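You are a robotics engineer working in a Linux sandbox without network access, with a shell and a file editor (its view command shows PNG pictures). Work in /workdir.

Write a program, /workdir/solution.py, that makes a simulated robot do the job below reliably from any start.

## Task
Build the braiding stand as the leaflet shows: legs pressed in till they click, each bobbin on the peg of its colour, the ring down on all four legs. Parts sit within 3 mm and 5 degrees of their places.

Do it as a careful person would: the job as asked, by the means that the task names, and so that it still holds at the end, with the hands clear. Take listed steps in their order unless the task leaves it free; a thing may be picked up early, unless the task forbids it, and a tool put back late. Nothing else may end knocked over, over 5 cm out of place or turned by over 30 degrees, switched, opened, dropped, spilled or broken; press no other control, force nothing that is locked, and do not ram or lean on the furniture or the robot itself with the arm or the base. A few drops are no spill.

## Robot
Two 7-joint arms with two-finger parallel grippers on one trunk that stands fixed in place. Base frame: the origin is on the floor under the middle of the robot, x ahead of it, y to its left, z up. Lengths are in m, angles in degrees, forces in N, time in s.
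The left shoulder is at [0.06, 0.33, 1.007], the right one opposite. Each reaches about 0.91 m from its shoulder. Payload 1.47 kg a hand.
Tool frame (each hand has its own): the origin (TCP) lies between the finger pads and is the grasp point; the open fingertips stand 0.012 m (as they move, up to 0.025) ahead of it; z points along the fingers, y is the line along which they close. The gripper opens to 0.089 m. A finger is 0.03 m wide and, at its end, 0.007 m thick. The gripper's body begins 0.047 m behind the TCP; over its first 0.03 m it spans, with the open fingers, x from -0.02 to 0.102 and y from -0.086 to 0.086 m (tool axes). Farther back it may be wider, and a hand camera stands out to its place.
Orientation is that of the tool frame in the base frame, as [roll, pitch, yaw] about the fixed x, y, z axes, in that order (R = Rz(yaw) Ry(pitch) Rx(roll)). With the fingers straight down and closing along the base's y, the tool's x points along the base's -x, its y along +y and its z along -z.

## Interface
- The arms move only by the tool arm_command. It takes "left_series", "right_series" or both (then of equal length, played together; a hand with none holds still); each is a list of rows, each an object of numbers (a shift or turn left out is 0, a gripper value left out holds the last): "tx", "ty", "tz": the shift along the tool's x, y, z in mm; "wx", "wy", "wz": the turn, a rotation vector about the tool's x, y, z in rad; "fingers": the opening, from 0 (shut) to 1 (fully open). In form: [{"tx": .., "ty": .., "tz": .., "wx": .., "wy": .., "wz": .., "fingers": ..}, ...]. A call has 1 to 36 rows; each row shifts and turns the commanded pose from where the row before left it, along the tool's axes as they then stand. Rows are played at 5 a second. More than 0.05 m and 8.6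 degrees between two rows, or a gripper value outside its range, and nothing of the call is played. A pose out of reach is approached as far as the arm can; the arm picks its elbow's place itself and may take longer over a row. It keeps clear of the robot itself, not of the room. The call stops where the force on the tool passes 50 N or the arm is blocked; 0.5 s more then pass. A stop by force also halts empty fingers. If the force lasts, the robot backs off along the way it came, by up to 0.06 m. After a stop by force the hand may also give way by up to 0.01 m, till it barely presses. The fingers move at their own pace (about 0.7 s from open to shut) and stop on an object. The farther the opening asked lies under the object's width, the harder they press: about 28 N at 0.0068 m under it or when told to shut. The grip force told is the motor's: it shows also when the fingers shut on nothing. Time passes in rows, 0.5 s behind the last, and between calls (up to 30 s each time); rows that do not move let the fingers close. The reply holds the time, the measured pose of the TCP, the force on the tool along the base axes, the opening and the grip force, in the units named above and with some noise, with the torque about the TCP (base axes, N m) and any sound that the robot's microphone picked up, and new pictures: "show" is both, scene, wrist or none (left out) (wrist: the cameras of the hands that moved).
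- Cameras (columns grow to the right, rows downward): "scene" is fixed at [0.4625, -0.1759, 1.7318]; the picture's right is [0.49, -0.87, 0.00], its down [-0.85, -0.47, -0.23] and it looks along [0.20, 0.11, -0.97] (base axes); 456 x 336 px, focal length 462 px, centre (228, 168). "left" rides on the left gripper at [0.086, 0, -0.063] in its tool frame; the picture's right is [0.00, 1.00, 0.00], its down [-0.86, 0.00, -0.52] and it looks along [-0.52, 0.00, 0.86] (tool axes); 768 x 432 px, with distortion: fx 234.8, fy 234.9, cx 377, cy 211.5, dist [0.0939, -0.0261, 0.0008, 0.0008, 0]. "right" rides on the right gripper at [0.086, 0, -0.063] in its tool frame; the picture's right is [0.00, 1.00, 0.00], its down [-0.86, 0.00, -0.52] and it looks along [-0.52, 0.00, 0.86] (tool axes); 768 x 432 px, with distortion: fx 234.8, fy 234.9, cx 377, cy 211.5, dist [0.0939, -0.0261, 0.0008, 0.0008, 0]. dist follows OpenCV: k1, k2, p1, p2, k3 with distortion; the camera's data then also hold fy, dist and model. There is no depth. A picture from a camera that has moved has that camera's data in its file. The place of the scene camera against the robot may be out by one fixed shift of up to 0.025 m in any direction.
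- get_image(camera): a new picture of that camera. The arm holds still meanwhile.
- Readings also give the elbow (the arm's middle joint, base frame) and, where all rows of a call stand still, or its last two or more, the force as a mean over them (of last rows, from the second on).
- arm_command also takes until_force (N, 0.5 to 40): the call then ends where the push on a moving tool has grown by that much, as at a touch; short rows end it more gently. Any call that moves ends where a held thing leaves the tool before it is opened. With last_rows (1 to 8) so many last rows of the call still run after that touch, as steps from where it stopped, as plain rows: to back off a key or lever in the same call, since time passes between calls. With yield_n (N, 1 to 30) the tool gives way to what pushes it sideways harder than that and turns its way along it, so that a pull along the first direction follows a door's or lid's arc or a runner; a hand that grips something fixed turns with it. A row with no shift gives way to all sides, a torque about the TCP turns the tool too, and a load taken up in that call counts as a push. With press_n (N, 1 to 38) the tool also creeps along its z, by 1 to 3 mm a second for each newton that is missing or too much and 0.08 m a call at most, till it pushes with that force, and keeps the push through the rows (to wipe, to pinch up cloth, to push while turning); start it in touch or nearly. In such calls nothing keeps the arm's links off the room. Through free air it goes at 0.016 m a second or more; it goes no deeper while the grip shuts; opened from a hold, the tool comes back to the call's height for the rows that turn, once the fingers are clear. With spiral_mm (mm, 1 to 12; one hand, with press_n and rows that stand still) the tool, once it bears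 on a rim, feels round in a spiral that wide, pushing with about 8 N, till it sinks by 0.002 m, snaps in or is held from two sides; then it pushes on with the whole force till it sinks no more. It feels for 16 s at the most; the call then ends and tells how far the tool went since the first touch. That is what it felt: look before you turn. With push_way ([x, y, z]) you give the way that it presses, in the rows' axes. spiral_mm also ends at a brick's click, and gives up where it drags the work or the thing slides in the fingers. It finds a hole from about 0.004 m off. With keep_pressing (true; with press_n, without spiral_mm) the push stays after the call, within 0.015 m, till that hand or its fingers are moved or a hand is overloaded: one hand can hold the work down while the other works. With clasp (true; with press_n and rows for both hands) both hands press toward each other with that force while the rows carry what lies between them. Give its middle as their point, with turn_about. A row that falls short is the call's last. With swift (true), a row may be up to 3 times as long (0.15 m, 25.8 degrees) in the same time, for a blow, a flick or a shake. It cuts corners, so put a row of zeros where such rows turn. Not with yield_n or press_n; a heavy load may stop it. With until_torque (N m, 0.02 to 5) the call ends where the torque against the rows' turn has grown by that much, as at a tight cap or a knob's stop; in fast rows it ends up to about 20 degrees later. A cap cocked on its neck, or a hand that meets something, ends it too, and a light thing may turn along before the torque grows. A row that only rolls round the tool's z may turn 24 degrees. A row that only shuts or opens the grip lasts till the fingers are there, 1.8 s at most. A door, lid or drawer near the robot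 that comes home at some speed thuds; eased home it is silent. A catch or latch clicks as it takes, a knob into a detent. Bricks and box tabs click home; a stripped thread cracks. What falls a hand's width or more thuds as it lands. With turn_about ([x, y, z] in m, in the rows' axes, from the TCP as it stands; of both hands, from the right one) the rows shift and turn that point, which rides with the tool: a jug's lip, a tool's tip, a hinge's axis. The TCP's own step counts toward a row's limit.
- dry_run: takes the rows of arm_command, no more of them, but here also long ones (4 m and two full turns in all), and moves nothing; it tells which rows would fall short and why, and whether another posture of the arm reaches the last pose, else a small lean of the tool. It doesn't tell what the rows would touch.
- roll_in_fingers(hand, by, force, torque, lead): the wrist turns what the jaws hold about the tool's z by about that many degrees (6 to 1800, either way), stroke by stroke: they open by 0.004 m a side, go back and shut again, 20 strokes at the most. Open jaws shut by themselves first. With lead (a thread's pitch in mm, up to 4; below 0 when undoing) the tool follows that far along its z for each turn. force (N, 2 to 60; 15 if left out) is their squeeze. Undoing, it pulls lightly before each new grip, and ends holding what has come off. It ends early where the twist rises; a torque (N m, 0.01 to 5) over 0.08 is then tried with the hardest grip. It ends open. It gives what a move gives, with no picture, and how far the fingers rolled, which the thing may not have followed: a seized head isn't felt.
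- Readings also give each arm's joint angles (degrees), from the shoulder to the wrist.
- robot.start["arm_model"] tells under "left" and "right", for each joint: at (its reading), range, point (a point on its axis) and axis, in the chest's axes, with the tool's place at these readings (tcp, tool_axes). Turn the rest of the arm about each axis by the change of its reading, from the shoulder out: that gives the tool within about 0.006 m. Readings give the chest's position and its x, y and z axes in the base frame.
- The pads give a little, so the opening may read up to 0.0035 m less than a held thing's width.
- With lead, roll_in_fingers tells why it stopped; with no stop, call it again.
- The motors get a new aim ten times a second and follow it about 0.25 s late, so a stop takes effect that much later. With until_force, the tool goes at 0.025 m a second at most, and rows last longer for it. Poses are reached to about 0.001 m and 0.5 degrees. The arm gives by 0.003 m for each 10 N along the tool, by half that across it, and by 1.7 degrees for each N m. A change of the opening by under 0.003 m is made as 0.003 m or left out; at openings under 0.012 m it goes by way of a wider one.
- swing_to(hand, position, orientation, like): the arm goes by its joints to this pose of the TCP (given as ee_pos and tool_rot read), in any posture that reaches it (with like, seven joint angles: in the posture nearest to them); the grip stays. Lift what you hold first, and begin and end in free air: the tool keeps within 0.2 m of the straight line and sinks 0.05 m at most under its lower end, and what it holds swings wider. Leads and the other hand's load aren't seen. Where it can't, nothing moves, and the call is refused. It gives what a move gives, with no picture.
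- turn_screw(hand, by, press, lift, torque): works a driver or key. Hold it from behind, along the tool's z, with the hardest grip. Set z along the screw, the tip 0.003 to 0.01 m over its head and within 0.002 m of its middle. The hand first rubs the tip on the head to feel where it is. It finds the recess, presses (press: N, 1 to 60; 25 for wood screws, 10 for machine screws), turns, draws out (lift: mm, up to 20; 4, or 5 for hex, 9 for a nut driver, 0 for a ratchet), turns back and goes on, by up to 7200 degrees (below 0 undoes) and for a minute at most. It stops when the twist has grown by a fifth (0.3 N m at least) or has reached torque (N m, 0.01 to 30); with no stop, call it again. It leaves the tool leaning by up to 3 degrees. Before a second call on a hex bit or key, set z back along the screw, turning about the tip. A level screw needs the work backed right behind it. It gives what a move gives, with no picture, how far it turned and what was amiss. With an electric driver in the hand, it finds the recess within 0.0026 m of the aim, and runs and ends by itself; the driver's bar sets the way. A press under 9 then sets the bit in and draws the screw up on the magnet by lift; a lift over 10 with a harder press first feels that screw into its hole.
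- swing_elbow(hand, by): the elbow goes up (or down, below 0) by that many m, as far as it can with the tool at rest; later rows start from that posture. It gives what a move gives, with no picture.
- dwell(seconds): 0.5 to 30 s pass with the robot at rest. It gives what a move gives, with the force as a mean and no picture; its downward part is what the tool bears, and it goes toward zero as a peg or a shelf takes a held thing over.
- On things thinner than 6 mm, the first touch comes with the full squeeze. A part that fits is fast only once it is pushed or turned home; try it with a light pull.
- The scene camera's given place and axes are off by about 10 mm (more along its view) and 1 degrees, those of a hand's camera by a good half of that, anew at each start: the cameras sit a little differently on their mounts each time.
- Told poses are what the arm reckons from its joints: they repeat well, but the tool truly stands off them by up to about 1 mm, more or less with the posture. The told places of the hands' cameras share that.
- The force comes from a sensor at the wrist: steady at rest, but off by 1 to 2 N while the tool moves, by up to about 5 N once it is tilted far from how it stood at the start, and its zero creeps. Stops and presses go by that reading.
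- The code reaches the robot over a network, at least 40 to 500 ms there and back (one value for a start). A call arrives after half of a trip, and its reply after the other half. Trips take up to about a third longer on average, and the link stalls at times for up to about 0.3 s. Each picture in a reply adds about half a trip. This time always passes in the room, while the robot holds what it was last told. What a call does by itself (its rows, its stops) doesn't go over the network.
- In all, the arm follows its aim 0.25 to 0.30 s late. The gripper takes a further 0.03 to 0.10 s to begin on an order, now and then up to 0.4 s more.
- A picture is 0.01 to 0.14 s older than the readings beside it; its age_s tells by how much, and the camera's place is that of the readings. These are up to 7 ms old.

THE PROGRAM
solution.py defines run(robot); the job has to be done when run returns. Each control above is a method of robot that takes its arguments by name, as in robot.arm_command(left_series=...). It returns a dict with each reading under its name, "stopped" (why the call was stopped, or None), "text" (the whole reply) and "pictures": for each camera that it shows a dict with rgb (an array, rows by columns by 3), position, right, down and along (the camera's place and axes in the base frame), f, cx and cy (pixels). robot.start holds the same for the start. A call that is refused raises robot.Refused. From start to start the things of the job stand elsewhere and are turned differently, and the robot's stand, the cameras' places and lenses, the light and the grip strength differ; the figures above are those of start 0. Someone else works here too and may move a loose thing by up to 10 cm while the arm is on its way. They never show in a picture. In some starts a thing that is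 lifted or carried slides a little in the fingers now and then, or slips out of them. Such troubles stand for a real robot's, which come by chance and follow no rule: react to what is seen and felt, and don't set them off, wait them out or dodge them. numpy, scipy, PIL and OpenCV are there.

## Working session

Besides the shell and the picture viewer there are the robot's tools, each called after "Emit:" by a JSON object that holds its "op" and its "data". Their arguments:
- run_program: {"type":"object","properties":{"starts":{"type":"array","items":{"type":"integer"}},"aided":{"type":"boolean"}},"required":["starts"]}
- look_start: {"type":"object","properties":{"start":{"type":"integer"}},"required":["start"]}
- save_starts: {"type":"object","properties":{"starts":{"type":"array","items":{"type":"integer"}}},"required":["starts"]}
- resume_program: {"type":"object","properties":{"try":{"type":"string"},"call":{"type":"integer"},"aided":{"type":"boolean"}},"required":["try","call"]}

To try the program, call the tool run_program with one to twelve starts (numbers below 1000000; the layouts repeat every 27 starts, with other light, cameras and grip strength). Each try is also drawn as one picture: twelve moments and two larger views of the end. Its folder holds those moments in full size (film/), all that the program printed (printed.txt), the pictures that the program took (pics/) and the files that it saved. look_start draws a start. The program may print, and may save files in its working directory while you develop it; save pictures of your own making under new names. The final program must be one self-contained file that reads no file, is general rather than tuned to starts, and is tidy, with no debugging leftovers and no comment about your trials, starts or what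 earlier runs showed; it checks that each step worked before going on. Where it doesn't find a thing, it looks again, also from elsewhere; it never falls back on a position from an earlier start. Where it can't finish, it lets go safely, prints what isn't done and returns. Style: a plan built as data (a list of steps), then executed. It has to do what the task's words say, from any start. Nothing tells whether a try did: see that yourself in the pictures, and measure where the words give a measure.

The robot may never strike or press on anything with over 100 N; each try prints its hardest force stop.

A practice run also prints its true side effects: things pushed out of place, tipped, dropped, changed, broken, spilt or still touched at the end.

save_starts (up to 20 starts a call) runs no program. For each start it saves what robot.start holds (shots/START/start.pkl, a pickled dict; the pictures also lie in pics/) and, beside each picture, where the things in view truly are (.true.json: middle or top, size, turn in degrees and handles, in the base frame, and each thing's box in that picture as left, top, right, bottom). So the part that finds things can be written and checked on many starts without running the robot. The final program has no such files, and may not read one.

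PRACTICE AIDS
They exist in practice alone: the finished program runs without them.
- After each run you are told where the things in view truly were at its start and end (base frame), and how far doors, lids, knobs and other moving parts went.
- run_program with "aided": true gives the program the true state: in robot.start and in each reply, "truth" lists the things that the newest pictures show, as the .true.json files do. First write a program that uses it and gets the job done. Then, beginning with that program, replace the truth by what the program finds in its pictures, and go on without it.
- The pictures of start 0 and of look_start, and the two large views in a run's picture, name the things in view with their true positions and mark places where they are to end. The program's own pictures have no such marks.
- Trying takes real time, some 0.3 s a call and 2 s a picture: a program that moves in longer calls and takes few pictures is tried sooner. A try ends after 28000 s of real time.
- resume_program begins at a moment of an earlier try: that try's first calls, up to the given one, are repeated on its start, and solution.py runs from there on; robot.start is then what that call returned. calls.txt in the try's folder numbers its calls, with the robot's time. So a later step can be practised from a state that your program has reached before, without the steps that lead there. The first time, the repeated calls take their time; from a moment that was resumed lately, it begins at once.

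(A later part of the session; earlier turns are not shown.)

```bash
cd /workdir; cat src/a_shapes.py
```

```text
"""Builds the braiding stand: four legs, then four bobbins, then the ring.

The hand cameras are first calibrated on the base. Every part is found by fitting a model of
its shape to the pictures, and is looked at again before it is taken and before it is put in.
Grips and paths are chosen against the same models. Lengths are in m, forces in N, and poses
are 4 x 4 matrices in the base frame.
"""
import itertools
from copy import copy
from dataclasses import dataclass, replace

import cv2
import numpy as np
from scipy.ndimage import gaussian_filter1d
from scipy.spatial.transform import Rotation

UP = np.array([0.0, 0.0, 1.0])
RANDOM = np.random.default_rng(0)


# ---------------------------------------------------------------------------------- geometry

def turned(vector):
    """The rotation matrix of a rotation vector."""
    return Rotation.from_rotvec(vector).as_matrix()


def pose_of(position=(0, 0, 0), rotation=np.eye(3)):
    """One pose, or a stack of them."""
    position, rotation = np.asarray(position, float), np.asarray(rotation, float)
    pose = np.zeros(np.broadcast_shapes(position.shape[:-1], rotation.shape[:-2]) + (4, 4))
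    pose[..., :3, :3], pose[..., :3, 3], pose[..., 3, 3] = rotation, position, 1
    return pose


def inverse(pose):
    return np.linalg.inv(pose)


def placed(pose, points):
    """Points given in a frame, seen from outside that frame."""
    return points @ pose[..., :3, :3].swapaxes(-1, -2) + pose[..., None, :3, 3]


def shifted(pose, by):
    moved = pose.copy()
    moved[..., :3, 3] += by
    return moved


def nudged(pose, step):
    """A pose shifted by step[:3] and turned about its own origin by step[3:]."""
    return pose_of(pose[..., :3, 3] + step[..., :3], turned(step[..., 3:]) @ pose[..., :3, :3])


def gap(pose, target):
    """The step that nudges a pose onto a target."""
    twist = Rotation.from_matrix(target[:3, :3] @ pose[:3, :3].T).as_rotvec()
    return np.r_[target[:3, 3] - pose[:3, 3], twist]


def length(vectors):
    return np.sqrt(np.einsum('...i,...i', vectors, vectors))


def unit(vectors):
    return vectors / np.maximum(length(vectors), 1e-9)[..., None]


def tilt_of(pose):
    """Degrees between a part's axis and the vertical, whichever end is up."""
    return np.degrees(np.arccos(np.minimum(np.abs(pose[..., 2, 2]), 1)))


def levelled(pose):
    """The nearest pose whose axis is vertical."""
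    axis = pose[:3, 2] * np.sign(pose[2, 2] or 1)
    twist = unit(np.cross(axis, UP)) * np.radians(tilt_of(pose))
    return nudged(pose, np.r_[0, 0, 0, twist])


def yaw_of(pose):
    return np.degrees(np.arctan2(pose[..., 1, 0], pose[..., 0, 0]))


def yawed(degrees):
    return turned(np.multiply.outer(np.radians(degrees), UP))


# ------------------------------------------------------------------------------------ shapes

TABLE, WOOD, WALNUT, RED, GREEN, BLUE, YELLOW, HOLE, PRINT = range(9)
COLOURS = {'green': GREEN, 'blue': BLUE, 'yellow': YELLOW, 'red': RED}


@dataclass
class Solid:
    """A cylinder along z, or a box, in the frame of its part."""
    paint: int
    centre: np.ndarray
    half: np.ndarray
    round: bool
    bore: float = 0.0
    outlined: bool = True

    def distance(self, points):
        offset = np.abs(points - self.centre)
        beyond = offset - self.half
        if self.round:
            radius = np.hypot(offset[..., 0], offset[..., 1])
            radial = radius - self.half[0]
            if self.bore:
                radial = np.maximum(radial, self.bore - radius)
            beyond = np.stack([radial, beyond[..., 2]], -1)
        return length(np.maximum(beyond, 0)) + np.minimum(beyond.max(-1), 0)

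    def entry(self, eye, rays):
        """How many ray lengths from the eye each ray meets the solid; inf for a miss."""
        eye = eye - self.centre
        rays = np.where(np.abs(rays) < 1e-9, 1e-9, rays)
        near = (-np.sign(rays) * self.half - eye) / rays
        far = (np.sign(rays) * self.half - eye) / rays
        near, far = near.max(-1), far.min(-1)
        if self.round:
            square = (rays[..., :2] ** 2).sum(-1)
            middle = -(rays[..., :2] @ eye[:2]) / square
            miss = eye[:2] @ eye[:2] - square * middle ** 2
            spread = np.sqrt(np.maximum(self.half[0] ** 2 - miss, 0) / square)
            near, far = np.maximum(near, middle - spread), np.minimum(far, middle + spread)
            if self.bore:
                spread = np.sqrt(np.maximum(self.bore ** 2 - miss, 0) / square)
                near = np.where(np.abs(near - middle) < spread, middle + spread, near)
        return np.where((near < far) & (near > 0), near, np.inf)

    def border(self, fractions):
        """Points around the middle of the side wall, and the wall's normals there."""
        if self.round:
            normals = yawed(360 * fractions)[:, :, 0]
            return self.centre + normals * self.half[0], normals
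        side, along = np.divmod(4 * fractions, 1)
        axes = yawed(90 * side)
        spots = axes[:, :, 0] + axes[:, :, 1] * (1.7 * along[:, None] - 0.85)
        return self.centre + spots * self.half, axes[:, :, 0]

    def skin(self, count):
        """Random points on the wall and both ends, their normals and the area of each."""
        wall, normals = self.border(RANDOM.random(count))
        wall = wall + np.outer(RANDOM.uniform(-1, 1, count), self.half * UP)
        flat = RANDOM.uniform(-1, 1, (count, 3)) * self.half * [1, 1, 0] + self.centre
        flat = flat[self.distance(flat) <= 0]
        ends = np.outer(RANDOM.choice([-1, 1], len(flat)), UP)
        girth = (np.pi if self.round else 4) * (self.half[0] + self.half[1])
        areas = np.r_[np.full(count, girth * 2 * self.half[2]),
                      np.full(len(flat), 8 * self.half[0] * self.half[1])]
        return np.vstack([wall, flat + ends * self.half]), np.vstack([normals, ends]), areas

    def outline(self, eye, creases):
        """Points of the silhouette seen from the eye, with tangents and outward directions.

        With `creases`, the edges that face the eye are given too.
        """
        pieces = []
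        for end in (-1, 1):
            rim = end * self.half * UP
            count = int(np.clip(500 * self.half[0] / length(self.centre + rim - eye), 20, 80))
            wall, normals = self.border((np.arange(count) + 0.5) / count)
            wall_seen = ((eye - wall) * normals).sum(1) > 0
            end_seen = end * (eye[2] - self.centre[2]) > self.half[2]
            keep = wall_seen | end_seen if creases else wall_seen != end_seen
            pieces.append((wall[keep] + rim, np.cross(UP, normals[keep]), normals[keep]))
        x, y, _ = eye - self.centre
        if self.round and self.half[2] > 0.005 and np.hypot(x, y) > 1.3 * self.half[0]:
            heights = np.arange(0.002 - self.half[2], self.half[2] - 0.001, 0.003)
            for side in (-1, 1):
                angle = np.arctan2(y, x) + side * np.arccos(self.half[0] / np.hypot(x, y))
                normal = np.tile([np.cos(angle), np.sin(angle), 0], (len(heights), 1))
                line = self.centre + normal * self.half[0] + np.outer(heights, UP)
                pieces.append((line, 0 * normal + UP, normal))
        return [np.vstack(column) for column in zip(*pieces)]


def cylinder(paint, radius, bottom, top, at=(0, 0), **options):
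    bottom, top = sorted((bottom, top))
    return Solid(paint, np.array([*at, (bottom + top) / 2]),
                 np.array([radius, radius, (top - bottom) / 2]), True, **options)


def box(paint, size, bottom, top, at=(0, 0), **options):
    return Solid(paint, np.array([*at, (bottom + top) / 2]),
                 np.array([*size, top - bottom]) / 2, False, **options)


def spot(paint, radius, height, at=(0, 0)):
    """A round mark on a face: a coloured disc or the mouth of a hole."""
    return cylinder(paint, radius, height - 0.0001, height + 0.0001, at)


class Shape:
    """What a kind of part looks like (solids) and what the hand must keep clear of (hull)."""

    def __init__(self, solids, hull, keys=(), flat=False):
        self.solids, self.hull, self.keys, self.flat = solids, hull, keys, flat
        self.radius = max(length(np.abs(solid.centre) + solid.half) for solid in solids)
        signs = np.array(list(itertools.product((-1, 1), repeat=3)))
        self.corners = np.vstack([solid.centre + signs * solid.half for solid in solids])
        columns = []
        for solid in solids:
            points, normals, areas = solid.skin(1000)
            bare = np.ones(len(points), bool) if not flat else normals[:, 2] > -0.5
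            for other in solids:
                bare &= other.distance(points + 0.00005 * normals) > 0
            weight = 8 if solid.paint == HOLE else 4 if solid.paint in keys else 1
            columns.append((points[bare], normals[bare], np.full(bare.sum(), solid.paint), weight * areas[bare]))
        points, normals, paints, weights = (np.concatenate(column) for column in zip(*columns))
        drawn = np.searchsorted(np.cumsum(weights), (np.arange(160) + 0.5) / 160 * weights.sum())
        self.points, self.normals, self.paints = points[drawn], normals[drawn], paints[drawn]


CORNERS = [np.array(corner) for corner in [(1, -1), (1, 1), (-1, -1), (-1, 1)]]
HOLES = [0.0389 * corner for corner in CORNERS]
PEGS = {name: 0.0742 * corner for name, corner in zip(COLOURS, CORNERS)}
BASE_TOP, PEG_TOP = 0.024, 0.046
LEG_RADIUS, LEG_END, LEG_SHOULDER = 0.0108, 0.0585, 0.0435
BOBBIN_RADIUS, BOBBIN_END = 0.0178, 0.02
RING_RADIUS, RING_BORE, RING_FACE = 0.08, 0.029, 0.009
LEG_SEAT, BOBBIN_SEAT, RING_SEAT = 0.067, 0.044, 0.118
BOARD_TOP, RAIL_TOP, RAIL_OFFSET, LEG_STORED = 0.011, 0.031, 0.036, 0.0735
SLOTS = (-0.087, -0.029, 0.029, 0.087)
REST_TOP, LEAFLET_SLOPE = 0.027, 54


def base_shape():
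    plate = box(WOOD, (0.1996, 0.1996), 0.001, BASE_TOP)
    pegs = [cylinder(WOOD, 0.004, BASE_TOP, PEG_TOP, at, outlined=False) for at in PEGS.values()]
    marks = [spot(COLOURS[name], 0.0213, BASE_TOP, at) for name, at in PEGS.items()]
    marks += [spot(HOLE, 0.0078, BASE_TOP, at) for at in HOLES]
    return Shape([plate, *pegs, *marks], [plate, *pegs], tuple(COLOURS.values()), flat=True)


def board_shape():
    solids = [box(WOOD, (0.244, 0.136), 0, BOARD_TOP), box(WOOD, (0.238, 0.036), 0, RAIL_TOP, (0, RAIL_OFFSET))]
    pins = [cylinder(WOOD, 0.004, BOARD_TOP, 0.025, (x, -0.034)) for x in SLOTS]
    return Shape(solids, solids + pins, (WOOD,), flat=True)


def rest_shape():
    plate = box(WOOD, (0.17, 0.17), 0, 0.011)
    rails = [box(WOOD, (0.15, 0.014), 0, REST_TOP, (0, y)) for y in (-0.058, 0.058)]
    rails += [box(WOOD, (0.014, 0.15), 0, REST_TOP, (x, 0)) for x in (-0.058, 0.058)]
    return Shape([plate], [plate, *rails], flat=True)


def leaflet_shape():
    sheet = [box(PRINT, (0.33, 0.44), -0.004, 0, (0.165, 0))]
    return Shape(sheet, sheet, flat=True)


def leg_shape():
    solids = [cylinder(WALNUT, LEG_RADIUS, -LEG_SHOULDER, LEG_SHOULDER)]
    solids += [cylinder(WALNUT, 0.008, end * LEG_SHOULDER, end * LEG_END) for end in (-1, 1)]
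    return Shape(solids, [cylinder(WALNUT, LEG_RADIUS, -LEG_END, LEG_END)], (WALNUT,))


def bobbin_shape(paint):
    solids = [cylinder(paint, 0.0163, -0.0128, 0.0128)]
    for end in (-1, 1):
        solids += [cylinder(WOOD, BOBBIN_RADIUS, end * 0.0128, end * 0.0185),
                   cylinder(WOOD, 0.016, end * 0.0185, end * BOBBIN_END, outlined=False),
                   spot(HOLE, 0.0045, end * BOBBIN_END)]
    return Shape(solids, [cylinder(WOOD, BOBBIN_RADIUS, -BOBBIN_END, BOBBIN_END)], (paint,))


def ring_shape():
    rim = cylinder(WOOD, 0.0797, -0.0074, 0.0074, bore=RING_BORE)
    faces = cylinder(WOOD, 0.078, -RING_FACE, RING_FACE, bore=0.031, outlined=False)
    holes = [spot(HOLE, 0.0079, end * RING_FACE, at) for at in HOLES for end in (-1, 1)]
    return Shape([rim, faces, *holes], [cylinder(WOOD, RING_RADIUS, -RING_FACE, RING_FACE, bore=RING_BORE)], (HOLE,))


class Thing:
    """A part in the room. Its pose is None while it is not known where it is."""

    def __init__(self, name, kind, shape):
        self.name, self.kind, self.shape = name, kind, shape
        self.pose = None
        self.since = 0  # the first picture that shows it where it is now
        self.given_up = False  # looked for from everywhere in vain
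        self.riders = {}  # the parts that stand on it, with their poses in its frame

    def distance(self, points):
        local = placed(inverse(self.pose), points)
        return np.min([solid.distance(local) for solid in self.shape.hull], 0)

    def laden_shape(self):
        """Its shape together with the parts that stand on it."""
        solids = [replace(solid, centre=solid.centre + pose[:3, 3])
                  for rider, pose in self.riders.items() for solid in rider.shape.solids]
        keys = {key for thing in [self, *self.riders] for key in thing.shape.keys} - {WOOD, HOLE}
        return Shape(self.shape.solids + solids, self.shape.hull, sorted(keys), True) if solids else self.shape

    def entry(self, eye, rays):
        """The distance to this thing along each ray, and the paint met there."""
        local = inverse(self.pose)
        eye, rays = placed(local, eye[None])[0], rays @ local[:3, :3].T
        entries = np.array([solid.entry(eye, rays) for solid in self.shape.solids])
        return entries.min(0), np.array([solid.paint for solid in self.shape.solids])[entries.argmin(0)]


def hand_balls(opening):
    """Balls (x, y, z, radius) in the tool frame that cover fingers, gripper, camera and wrist."""
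    half = 500 * opening
    out = np.sqrt(55 ** 2 - (half - 9) ** 2) - 42
    balls = [(92, 0, -73, 22), (70, 0, -92, 16), (50, 0, -108, 16), (0, 0, -90, 31),
             (0, 0, -165, 42), (0, 0, -205, 47), (0, 0, -247, 55), (0, 0, -290, 55)]
    for side in (-1, 1):
        for z, radius in ((9, 3.8), (3, 4), (-4, 4.7), (-12, 5.4), (-21, 6)):
            balls += [(x, side * (half + radius), out + z, radius) for x in np.linspace(radius - 15.8, 15.8 - radius, 4)]
        root, knuckle = np.array([half + 12, out - 30]), np.array([42 + 0.75 * half, 1.5 * out - 61.5])
        for y, z in (root, (root + knuckle) / 2, knuckle, (knuckle + [35, -100]) / 2):
            balls.append((0, side * y, z, 12))
        balls += [(x, side * y, -58, 13) for x in (-11, 11) for y in (11, 33)]
        balls += [(0, side * 22, -90, 31), (0, side * 16, -125, 38)]
        balls += [(-47, side * 7, z, 16) for z in (-86, -101)]
    return np.array(balls) / 1000
```

```bash
cd /workdir; cat src/b_vision.py
```

```text
# ---------------------------------------------------------------------------------- pictures

# The tint of each paint, as (log red/green, log blue/green) less the table's, and its spread.
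TINTS = {TABLE: ((0, 0), 0.05), WOOD: ((0.17, -0.2), 0.06), WALNUT: ((0.33, -0.25), 0.085),
         RED: ((1.1, 0.19), 0.22), GREEN: ((-0.66, -0.43), 0.19), BLUE: ((-0.5, 0.78), 0.22),
         YELLOW: ((0.13, -1.0), 0.17)}
TABLE_HEIGHT = 0.74
WORK_AREA = np.array([[0.42, -0.68], [0.92, 0.58]])


def sample(image, pixels):
    pixels = pixels.astype(np.float32)
    return cv2.remap(image, pixels[..., 0], pixels[..., 1], cv2.INTER_LINEAR, borderMode=cv2.BORDER_REPLICATE)


def in_work_area(points):
    return ((points[..., :2] > WORK_AREA[0]) & (points[..., :2] < WORK_AREA[1])).all(-1)


@dataclass
class Camera:
    """What is learnt about a hand's camera: how it sits on its mount and how it tints the table."""
    mount: np.ndarray
    tint: np.ndarray = None


class View:
    """One picture, freed of distortion, with a map for each paint of how well the pixels match it."""

    def __init__(self, picture, camera, tool, opening, number):
        self.camera, self.number = camera, number
        axes = np.column_stack([picture['right'], picture['down'], picture['along']])
        self.told = pose_of(picture['position'], Rotation.from_matrix(axes).as_matrix())
        self.focal, self.middle = picture['f'], np.array([picture['cx'], picture['cy']])
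        self.size = np.array(picture['rgb'].shape[1::-1])
        lens = np.array([[self.focal, 0, self.middle[0]], [0, picture['fy'], self.middle[1]], [0, 0, 1]])
        pinhole = lens * [[1, 1, 1], [1, self.focal / picture['fy'], 1], [1, 1, 1]]
        x, y = cv2.initUndistortRectifyMap(lens, np.array(picture['dist']), None, pinhole,
                                           self.size.tolist(), cv2.CV_32F)
        self.rgb = cv2.remap(picture['rgb'], x, y, cv2.INTER_CUBIC, borderMode=cv2.BORDER_REPLICATE)
        self.rgb = self.rgb.astype(np.float32)
        self.inside = (np.minimum(x, y) > 3) & (x < self.size[0] - 4) & (y < self.size[1] - 4)
        self.grid = np.stack(np.meshgrid(*(np.arange(0, count, 2) for count in self.size)), -1)
        balls = hand_balls(opening)
        balls = balls[(balls[:, 2] > -0.085) & (np.abs(balls[:, 0]) < 0.03)]
        self.balls = placed(tool, balls[:, :3]), balls[:, 3] + 0.0015
        self.smooth = np.log(cv2.GaussianBlur(self.rgb, (0, 0), 1.0) + 4)
        self.light, self.matches = self.match_paints()
        self.carried = []  # what the hand held at the time

    @property
    def pose(self):
        return self.told @ self.camera.mount

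    @property
    def eye(self):
        return self.pose[:3, 3]

    def project(self, points):
        """Pixels of points, their depths, and whether they fall within the picture."""
        local = placed(inverse(self.pose), points)
        depth = np.maximum(local[..., 2], 0.01)
        pixels = local[..., :2] * (self.focal / depth)[..., None] + self.middle
        pixels = np.clip(pixels, 0, self.size - 1)
        whole = pixels.astype(int)
        return pixels, depth, self.inside[whole[..., 1], whole[..., 0]] & (depth > 0.02)

    def rays(self, pixels):
        """Rays through pixels, of unit depth."""
        plane = (pixels - self.middle) / self.focal
        return np.concatenate([plane, np.ones_like(plane[..., :1])], -1) @ self.pose[:3, :3].T

    def at_height(self, pixels, height):
        """Where the rays through pixels meet a level plane."""
        rays = self.rays(pixels)
        return self.eye + rays * ((height - self.eye[2]) / np.minimum(rays[..., 2], -1e-3))[..., None]

    def match_paints(self):
        tints, light = self.smooth[..., [0, 2]] - self.smooth[..., [1]], self.smooth.mean(-1)
        work = in_work_area(self.at_height(self.grid, TABLE_HEIGHT))
        if self.camera.tint is None:
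            self.camera.tint = table_tint(tints[::2, ::2][work])
        tints -= self.camera.tint
        matches = np.zeros((PRINT + 1, *light.shape), np.float32)
        for paint, (tint, spread) in TINTS.items():
            offsets, way = tints - np.float32(tint), unit(np.float32(tint))
            squares = (offsets ** 2).sum(-1) - (paint >= RED) * 0.8 * np.maximum(offsets @ way, 0) ** 2
            matches[paint] = np.exp(-0.5 * squares / spread ** 2) * 0.1 / spread
        dark = np.clip((np.percentile(light[::2, ::2][work], 70) - light - 0.45) / 0.6, 0, 1)
        matches[WALNUT] *= 0.1 + 2 * dark
        matches[WOOD] *= 1 - 0.7 * dark
        matches /= matches.sum(0) + 0.02
        closed = cv2.morphologyEx(light, cv2.MORPH_CLOSE, np.ones((41, 41), np.uint8))
        matches[HOLE] = np.clip((closed - light - 0.1) / 0.35, 0, 1) * (1 - matches[RED:HOLE].sum(0))
        matches[PRINT] = 1
        return light, matches

    def in_sight(self, points, things):
        """Which points are hidden neither by things nor by the fingers."""
        rays = points - self.eye
        reach, ways = length(rays), unit(rays)
        centres, radii = self.balls[0] - self.eye, self.balls[1]
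        along = ways @ centres.T
        free = ~((length(centres) ** 2 - along ** 2 < radii ** 2) & (along < reach[:, None] + radii)).any(1)
        for thing in things + self.carried:
            centre = thing.pose[:3, 3] - self.eye
            near = free & (centre @ centre - (ways @ centre) ** 2 < thing.shape.radius ** 2)
            if near.any():
                free[near] = thing.entry(self.eye, ways[near])[0] > reach[near] - 0.001
        return free

    def backdrop(self, things):
        """The depth and the paint that things account for, at every second pixel."""
        rays = self.rays(self.grid)
        depth, paint = np.full(rays.shape[:2], np.inf), np.full(rays.shape[:2], TABLE)
        for thing in things + self.carried:
            pixels, _, _ = self.project(placed(thing.pose, thing.shape.corners))
            low, high = (pixels.min(0) // 2).astype(int), (pixels.max(0) // 2 + 1).astype(int)
            window = np.s_[low[1]:high[1], low[0]:high[0]]
            entry, met = thing.entry(self.eye, rays[window].reshape(-1, 3))
            entry, met = entry.reshape(depth[window].shape), met.reshape(depth[window].shape)
            paint[window] = np.where(entry < depth[window], met, paint[window])
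            depth[window] = np.minimum(entry, depth[window])
        local = placed(inverse(self.pose), self.balls[0])
        for (x, y, z), radius in zip(local, self.balls[1]):
            if z > radius:
                centre = (np.array([x, y]) * self.focal / z + self.middle) / 2
                size = 0.5 * self.focal * radius * np.sqrt(x * x + y * y + z * z) / z ** 2
                cv2.circle(depth, centre.round().astype(int).tolist(), int(size + 0.5), 0, -1)
        return depth, paint


def table_tint(tints):
    """The commonest tint that has the tint of wood beside it."""
    bins = np.arange(-0.8, 0.8, 0.01)
    counts = cv2.GaussianBlur(np.histogram2d(*tints.T, [bins, bins])[0], (0, 0), 2)
    beside = np.roll(counts, [-round(100 * step) for step in TINTS[WOOD][0]], (0, 1))
    peak = np.unravel_index((counts * np.sqrt(beside)).argmax(), counts.shape)
    return np.float32(bins[list(peak)] + 0.005)


# ---------------------------------------------------------------------- finding by the colours

class Evidence:
    """How much better a paint would explain each pixel of a view than the known things do."""

    def __init__(self, view, known):
        self.view = view
        self.depth, paint = view.backdrop(known)
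        matches = view.matches[:, ::2, ::2]
        explained = np.take_along_axis(matches, paint[None], 0)[0] + 0.4 * matches[WALNUT] * (paint == WOOD)
        around = cv2.dilate((1 << paint).astype(np.uint16), np.ones((3, 3), np.uint8))
        self.gains = np.array([matches[k] * (around >> k & 1 == 0) - explained * (paint != k) for k in range(PRINT)])
        self.gains[WOOD] -= 0.5 * matches[HOLE] * (paint == TABLE)
        self.gains[HOLE] = np.where(paint < WALNUT, 2 * matches[HOLE] - 0.7, -0.3)

    def weigh(self, shape, poses):
        """For each pose: what its visible surface gains, and how much of the surface is visible."""
        points = placed(poses, shape.points)
        pixels, depth, inside = self.view.project(points)
        facing = -np.einsum('...i,...i', shape.normals @ poses[..., :3, :3].swapaxes(-1, -2), unit(points - self.view.eye))
        cells = np.minimum(pixels / 2 + 0.5, self.view.size // 2 - 1).astype(int)
        cells = cells[..., 1], cells[..., 0]
        weights = np.maximum(facing, 0) * (inside & (self.depth[cells] > depth - 0.012))
        return (weights * self.gains[(shape.paints, *cells)]).mean(-1), weights.mean(-1)

    def clues(self, paint):
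        """Pixels of a paint that nothing known accounts for."""
        strong = ((self.gains[paint] > 0.5) & (self.depth > 0)).astype(np.uint8)
        pixels = self.view.grid[cv2.erode(strong, np.ones((2, 2), np.uint8)) > 0]
        return pixels[in_work_area(self.view.at_height(pixels, TABLE_HEIGHT + 0.03))]


def lowest_point(shape, poses):
    """How far a round part reaches below its middle."""
    radius, _, half = shape.hull[0].half
    upright = np.minimum(np.abs(poses[..., 2, 2]), 1)
    return half * upright + radius * np.sqrt(1 - upright ** 2)


def guesses(shape, evidence, table, count):
    """Resting poses that put some point of a shape on an unexplained pixel of that point's paint."""
    batches = []
    for source, paint in itertools.product(evidence, shape.keys):
        clues = source.clues(paint)
        if not len(clues):
            continue
        tilts = RANDOM.choice([0, 0, np.pi / 2, 0.4, 0.8, 1.2], count) * (not shape.flat)
        if shape.hull[0].bore:
            tilts *= 0.3
        poses = pose_of((0, 0, table), yawed(RANDOM.uniform(0, 360, count)) @ turned(np.outer(tilts, [0, 1, 0]))
                        @ yawed(RANDOM.uniform(0, 360, count)))
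        if not shape.flat:
            poses[:, 2, 3] += lowest_point(shape, poses) + RANDOM.choice([0, 0, 0.011, 0.024], count)
        points = placed(poses, RANDOM.choice(shape.points[shape.paints == paint], (count, 1)))[:, 0]
        poses[:, :3, 3] += source.view.at_height(RANDOM.choice(clues, count), points[:, 2]) - points
        batches.append(poses)
    return RANDOM.permutation(np.concatenate(batches))[:count] if batches else np.empty((0, 4, 4))


def climb(merits, poses, spread):
    """The best pose found by scattering ever closer around the best so far."""
    for kept, shrink in ((60, 1), (40, 0.8), (24, 0.6), (12, 0.4), (8, 0.3), (6, 0.2), (4, 0.15)):
        best = poses[np.argsort(-merits(poses))[:kept]]
        steps = RANDOM.normal(size=(500, 6)) * spread * shrink
        poses = np.concatenate([best, nudged(RANDOM.choice(best, len(steps)), steps)])
    return poses[merits(poses).argmax()]


def search(shape, evidence, table, rejected):
    """The pose that the colours speak for most, away from the rejected ones; None without a clue."""
    def merits(trials):
        merit = sum(source.weigh(shape, trials)[0] for source in evidence) - ~in_work_area(trials[:, :3, 3])
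        for pose in rejected:
            merit -= (length(trials[:, :3, 3] - pose[:3, 3]) < 0.015) & (np.abs(trials[:, :3, 2] @ pose[:3, 2]) > 0.9)
        if not shape.flat:
            height = trials[:, 2, 3] - lowest_point(shape, trials) - table
            merit -= 10 * (np.maximum(-0.002 - height, 0) + np.maximum(height - 0.11, 0))
        return merit

    freedom = np.array([1, 1, 0, 0, 0, 1] if shape.flat else [1, 1, 0.7, 0.7, 0.7, 1])
    poses = guesses(shape, evidence, table, 3000)
    return climb(merits, poses, freedom * np.repeat([0.007, 0.008 / shape.radius], 3)) if len(poses) else None


def search_leaflet(views, behind):
    """The sloping sheet, somewhere behind a point, on which the print of all views coincides."""
    points = np.array([(x, y, 0) for x in np.arange(0.01, 0.15, 0.014) for y in np.arange(-0.2, 0.201, 0.0125)])
    prints = [np.clip(cv2.GaussianBlur(view.light, (0, 0), 1.5) - cv2.GaussianBlur(view.light, (0, 0), 10), -0.3, 0.3)
              for view in views]

    def merits(trials):
        projections = [view.project(placed(trials, points)) for view in views]
        values = np.array([sample(image, pixels) * inside for image, (pixels, _, inside) in zip(prints, projections)])
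        return (values.sum(0) ** 2 - (values ** 2).sum(0)).sum(-1)

    x, y, yaw = np.reshape(np.meshgrid(np.arange(0.1, 0.36, 0.005), [-0.08, 0, 0.08], np.arange(-12, 13, 3)), (3, -1))
    poses = pose_of(behind + np.c_[x, y, 0 * x], yawed(yaw) @ turned([0, -np.radians(LEAFLET_SLOPE), 0]))
    return climb(merits, poses, np.array([0.003, 0.03, 0, 0, 0, 0.02]))


def agreement(shape, evidence, pose):
    """The gain per visible surface (from -1 to 1), and the share of the surface that is visible."""
    gain, visible = np.sum([source.weigh(shape, pose) for source in evidence], 0)
    return gain / (visible + 0.02), visible


# ----------------------------------------------------------------------- fitting to the edges

def visible_outline(thing, view, others, creases=False):
    """The points of a thing's outline that a view shows: places, pixels, outward normals, paints."""
    eye = placed(inverse(thing.pose), view.eye[None])[0]
    pieces = [(*solid.outline(eye, creases), solid.paint) for solid in thing.shape.solids if solid.outlined]
    paints = np.concatenate([np.full(len(piece[0]), piece[3]) for piece in pieces])
    points, tangents, outwards = (np.vstack([piece[k] for piece in pieces]) @ thing.pose[:3, :3].T for k in range(3))
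    points = points + thing.pose[:3, 3]
    pixels, _, keep = view.project(points)
    keep &= view.in_sight(points + 0.0004 * outwards, [thing, *others])
    normals = unit(view.project(points + 0.0001 * tangents)[0] - pixels)[:, ::-1] * [1, -1]
    normals *= np.sign(((view.project(points + 0.0001 * outwards)[0] - pixels) * normals).sum(1))[:, None]
    return points[keep], pixels[keep], normals[keep], paints[keep]


def crispness(thing, view):
    """How well all edges of a thing lie on edges of their own direction, whatever the colours (0 to 1)."""
    points, pixels, normals, _ = visible_outline(thing, view, [], creases=True)
    if not len(points):
        return 0.0
    leeway = np.maximum(0.8, 0.0004 * view.focal / view.project(points)[1])[:, None]
    lines = pixels + np.reshape([-1, 0, 1], (3, 1, 1)) * leeway * normals
    across, along = (length(sample(view.smooth, lines + way) - sample(view.smooth, lines - way))
                     for way in (normals, normals[:, ::-1] * [1, -1]))
    return (np.maximum(across - along, 0) / (across + along + 0.03)).max(0).sum() / (len(points) + 5)


def match_edges(thing, view, others, window):
    """Pairs the visible outline of a thing with edges in a view, at most `window` pixels off.

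    Returns the outline's points, the normals in the picture, the edge pixels and their weights.
    """
    points, pixels, normals, paints = visible_outline(thing, view, others)
    if not len(points):
        return None
    steps = np.arange(-window - 3, window + 3.1, 0.5)
    lines = pixels[:, None] + steps[:, None] * normals[:, None]
    colours = sample(view.rgb, lines)
    slope = length(gaussian_filter1d(colours, 1.6, axis=1, order=1))
    match = np.zeros(slope.shape, np.float32)
    for paint in np.unique(paints):
        match[paints == paint] = sample(view.matches[paint], lines[paints == paint])
    match = gaussian_filter1d(match, 1.5, axis=1)
    inner, outer, before, peak, after = match[:, 2:-10], match[:, 10:-2], slope[:, 5:-7], slope[:, 6:-6], slope[:, 7:-5]
    contrast = peak / (colours[:, 6:-6].mean(-1) + 15)
    rating = contrast / (contrast + 0.04) * (inner + 0.1) * (1.25 - outer) * ((peak >= before) & (peak > after))
    best = (rating * np.exp(-0.7 * (steps[6:-6] / window) ** 2)).argmax(1)
    before, peak, after, rating = (values[np.arange(len(best)), best] for values in (before, peak, after, rating))
    offsets = steps[6:-6][best] + 0.25 * np.clip((before - after) / (before - 2 * peak + after - 1e-6), -1, 1)
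    return points, normals, pixels + offsets[:, None] * normals, np.minimum(rating / 0.4, 1)


def refine(thing, views, others, spread, windows, expected=None, axes=np.eye(3), cameras=()):
    """Fits a thing's pose, and the mounts of the given cameras, to the edges in the views.

    `spread` is how far the pose may be from `expected` along and about the `axes`. Returns for
    each view how many points of the outline lie on an edge, and how many are visible.
    """
    expected = thing.pose.copy() if expected is None else expected
    firmness = np.diag(1 / np.concatenate([spread] + [[0.015] * 3 + [0.02] * 3] * len(cameras)) ** 2)
    basis = np.kron(np.eye(2), axes)
    firmness[:6, :6] = basis @ firmness[:6, :6] @ basis.T
    for window in windows:
        pairs = [(view, match_edges(thing, view, others, window)) for view in views]
        start = inverse(thing.pose)
        for _ in range(3):
            normal = firmness.copy()
            pull = firmness @ np.concatenate([gap(thing.pose, expected)] + [gap(camera.mount, np.eye(4)) for camera in cameras])
            support = []
            for view, pair in pairs:
                if pair is None:
                    support.append((0, 0))
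                    continue
                points, normals, edges, weights = pair
                points = placed(thing.pose @ start, points)
                pixels, depth, _ = view.project(points)
                misses = ((edges - pixels) * normals).sum(1)
                slopes = np.c_[normals * view.focal, -(normals * (pixels - view.middle)).sum(1)] / depth[:, None]
                slopes = slopes @ view.pose[:3, :3].T
                rows = [slopes, np.cross(points - thing.pose[:3, 3], slopes)]
                for camera in cameras:
                    own = -view.told[:3, :3] * (camera is view.camera)
                    rows += [slopes @ own, np.cross(points - view.eye, slopes) @ own]
                rows = np.hstack(rows)
                near = np.abs(misses) < np.maximum(1.2, 0.0005 * view.focal / depth)
                support.append((np.sum(near & (weights > 0.25)), len(misses)))
                weights = weights / (1 + (misses / max(0.5, 0.3 * window)) ** 2) / 1.5 ** 2
                normal += rows.T @ (rows * weights[:, None])
                pull += rows.T @ (misses * weights)
            step = np.linalg.solve(normal, pull).reshape(-1, 6)
            thing.pose = nudged(thing.pose, step[0])
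            for camera, change in zip(cameras, step[1:]):
                camera.mount = nudged(camera.mount, change)
    return np.array(support)
```

```bash
cd /workdir; cat src/c_room.py
```

```text
# ---------------------------------------------------------------------------------- the room

def spread_of(thing, shift, degrees):
    """How freely a thing may shift and turn in a fit; flat things stay on the table."""
    angle = np.radians(degrees)
    return [shift, shift, 0.001, 0.004, 0.004, angle] if thing.shape.flat else [shift] * 3 + [angle] * 3


def share(support):
    """The share of the visible outline that lies on edges; little where hardly any is visible."""
    on_edge, visible = np.sum(support, 0)
    return on_edge / (visible + 5)


class Room:
    """Where the things on the table are, kept up to date from the pictures."""

    NEEDED_SHARE = {'base': 0.55, 'board': 0.3, 'ring': 0.6, 'leg': 0.6, 'bobbin': 0.5}

    def __init__(self):
        self.table = TABLE_HEIGHT
        self.base, self.board = Thing('base', 'base', base_shape()), Thing('leg board', 'board', board_shape())
        self.ring, self.rest = Thing('ring', 'ring', ring_shape()), Thing('ring rest', 'rest', rest_shape())
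        self.leaflet = Thing('leaflet', 'leaflet', leaflet_shape())
        self.legs = [Thing('leg', 'leg', leg_shape()) for _ in SLOTS]
        self.bobbins = {name: Thing(f'{name} bobbin', 'bobbin', bobbin_shape(paint)) for name, paint in COLOURS.items()}
        self.board.riders = {leg: pose_of((x, RAIL_OFFSET, LEG_STORED)) for leg, x in zip(self.legs, SLOTS)}
        self.loose = [self.base, self.ring, self.board, *self.legs, *self.bobbins.values()]
        self.held = None
        self.views = []

    def known(self, *without):
        """The things whose places are known, other than the one in the hand."""
        return [thing for thing in [*self.loose, self.rest, self.leaflet]
                if thing.pose is not None and thing is not self.held and thing not in without]

    def views_of(self, thing, most=8):
        return [view for view in self.views if view.number >= thing.since][-most:]

    def resting(self, thing, pose):
        """What a thing's pose is drawn toward in a fit: level, if it is nearly so."""
        if thing.shape.flat:
            return pose_of((*pose[:2, 3], self.table), yawed(yaw_of(pose)))
        return levelled(pose) if tilt_of(pose) < (10 if thing.kind == 'bobbin' else 4) else pose

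    def put(self, thing, pose):
        """Sets a thing's pose; what stands on it goes along."""
        thing.pose = pose
        for rider, local in thing.riders.items():
            rider.pose = None if pose is None else pose @ local

    def unload(self, thing):
        for carrier in (self.base, self.board):
            carrier.riders.pop(thing, None)

    def lose(self, thing, since):
        self.unload(thing)
        self.put(thing, None)
        for lost in (thing, *thing.riders):
            lost.since = since

    def calibrate(self, views):
        """Fits the cameras' mounts and the base together; True if every view bears the fit out."""
        cameras = list({id(view.camera): view.camera for view in views}.values())
        support = refine(self.base, views, [], [0.03, 0.03, 0.01, 0.002, 0.002, 0.1],
                         (14, 10, 6, 4, 3, 2, 2), cameras=cameras)
        self.table = self.base.pose[2, 3]
        return all(share([entry]) > 0.6 for entry in support)

    def settle(self, thing, pose, views):
        """Fits a thing to the views, starting at and about a pose; True if the pictures bear it out."""
        others, fits = self.known(thing, *thing.riders), []
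        starts = [pose] + [levelled(pose)] * bool(2 < tilt_of(pose) < 25)
        if thing.kind == 'leg':
            starts += [shifted(pose, slide * pose[:3, 2]) for slide in (-0.007, 0.007)]
        for start in starts:
            trial = copy(thing)
            trial.pose = start
            refine(trial, views, others, spread_of(thing, 0.01, 15), (8, 5, 3))
            expected = self.resting(thing, trial.pose)
            level = not thing.shape.flat and tilt_of(expected) < 0.1
            support = refine(trial, views, others, spread_of(thing, 0.004, 0.4 if level else 5), (3, 2), expected)
            fits.append((share(support) + 0.02 * level, trial.pose))
        quality, pose = max(fits, key=lambda fit: fit[0])
        gain, _ = agreement(thing.shape, [Evidence(view, others) for view in views], pose)
        if quality < self.NEEDED_SHARE[thing.kind] or gain < 0.1:
            return False
        self.put(thing, pose)
        return True

    def find(self, thing):
        """Searches the pictures for a thing whose place is not known."""
        views = self.views_of(thing)
        if len(views) < (1 if thing.shape.flat else 2):
            return False
        shape, rejected = thing.laden_shape(), []
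        evidence = [Evidence(view, self.known(thing)) for view in views]
        for _ in range(5):
            pose = search(shape, evidence, self.table, rejected)
            if pose is None:
                break
            if self.settle(thing, pose, views):
                self.confirm(thing, views)
                return True
            rejected.append(pose)
        return False

    def confirm(self, thing, views):
        """Draws the consequences of a find for what stands on the thing or lies under it."""
        if thing is self.board:
            for leg in list(thing.riders):
                if not self.settle(leg, leg.pose, views):
                    self.lose(leg, thing.since)
            if len(thing.riders) > 1:
                slots = np.array([local[:3, 3] for local in thing.riders.values()])
                legs = np.array([leg.pose[:3, 3] for leg in thing.riders])
                row = (slots[:, 0] - slots[:, 0].mean()) @ legs
                rotation = yawed(np.degrees(np.arctan2(row[1], row[0])))
                thing.pose = self.resting(thing, pose_of(legs.mean(0) - rotation @ slots.mean(0), rotation))
        if thing is self.ring and self.rest.pose is None:
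            if abs(thing.pose[2, 3] - RING_FACE - REST_TOP - self.table) < 0.005:
                self.rest.pose = self.resting(self.rest, thing.pose)

    def missing(self):
        return [thing for thing in self.loose if thing.pose is None and thing is not self.held]

    def find_missing(self):
        for thing in self.loose:
            if thing in self.missing():
                self.find(thing)

    def check(self, thing, view, update):
        """Whether a view shows a thing where it was; None if it shows too little of it.

        With `update`, the thing's pose is also fitted anew.
        """
        others = self.known(thing)
        gain, visible = agreement(thing.shape, [Evidence(view, others)], thing.pose)
        if visible < 0.05:
            return None
        trial, expected = copy(thing), self.resting(thing, thing.pose)
        upright = thing.kind in ('leg', 'bobbin') and tilt_of(expected) < 0.1
        spread = spread_of(thing, 0.002, 0.15 if upright else 2)
        support = refine(trial, [view], others, spread, (5, 3, 2), expected)
        if support[0, 1] < 30:
            return False if gain < -0.4 else None
        needed = self.NEEDED_SHARE[thing.kind]
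        if share(support) < (needed if gain < -0.25 else 0.6 * needed if gain < 0.15 else 0.3 * needed):
            return False
        if share(support) < needed:
            return None
        if update and thing.shape.flat:
            self.put(thing, trial.pose)
        elif update:
            if length(trial.pose[:2, 3] - thing.pose[:2, 3]) > 0.003:
                thing.since = view.number
            refine(trial, self.views_of(thing, 5), others, spread, (3, 2), self.resting(thing, trial.pose))
            thing.pose = trial.pose
        return True

    def take_in(self, view, focus):
        """Checks every thing against a new view. Returns those of `focus` that it has confirmed."""
        self.views = self.views[-11:] + [view]
        confirmed = []
        for thing in self.loose:
            if thing in self.known() and (thing in focus or thing not in self.base.riders):
                there = self.check(thing, view, thing in focus)
                if there is False:
                    self.lose(thing, view.number)
                elif there and thing in focus:
                    confirmed.append(thing)
                    if thing in self.base.riders:
                        self.base.riders[thing] = inverse(self.base.pose) @ thing.pose
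        return confirmed

    def fit_held(self, view, tool):
        """Fits the held thing, which can slide and turn only along the pads."""
        thing, fits = self.held, []
        out_of_plane = 0.1 if thing.kind == 'ring' else 0.005
        spread = [0.003, 0.001, 0.003, out_of_plane, 0.02, out_of_plane]
        drops = np.arange(-0.012, 0.065 if thing.kind == 'leg' else 0.025, 0.004).round(3)
        slides = [(drop, 0) for drop in drops] + list(itertools.product((0, 0.008), (-0.5, -0.3, -0.13, 0.13, 0.3, 0.5)))
        for drop, swivel in slides:
            trial = copy(thing)
            turn = nudged(tool, np.r_[0, 0, 0, swivel * tool[:3, 1]]) @ inverse(tool)
            trial.pose = shifted(turn @ thing.pose, -drop * way_in(tool))
            refine(trial, [view], [], spread, (9, 5, 3), axes=tool[:3, :3])
            change = gap(thing.pose, trial.pose)
            doubt = min(0.05, 8 * length(change[:3])) + min(0.05, 0.5 * length(change[3:]))
            fits.append((crispness(trial, view) - doubt, trial.pose))
        quality, pose = max(fits, key=lambda fit: fit[0])
        if quality > 0.35:
            thing.pose = pose
        view.carried = [copy(thing)]
        return quality

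    def clearance(self, centres, radii, without=()):
        """The least room between any of some balls and the table or a known thing."""
        room = centres[..., 2] - self.table
        for thing in self.known(*without):
            near = length(centres - thing.pose[:3, 3]) - radii < thing.shape.radius + 0.03
            if near.any():
                room[near] = np.minimum(room[near], thing.distance(centres[near]))
        return (room - radii).min(-1)
```

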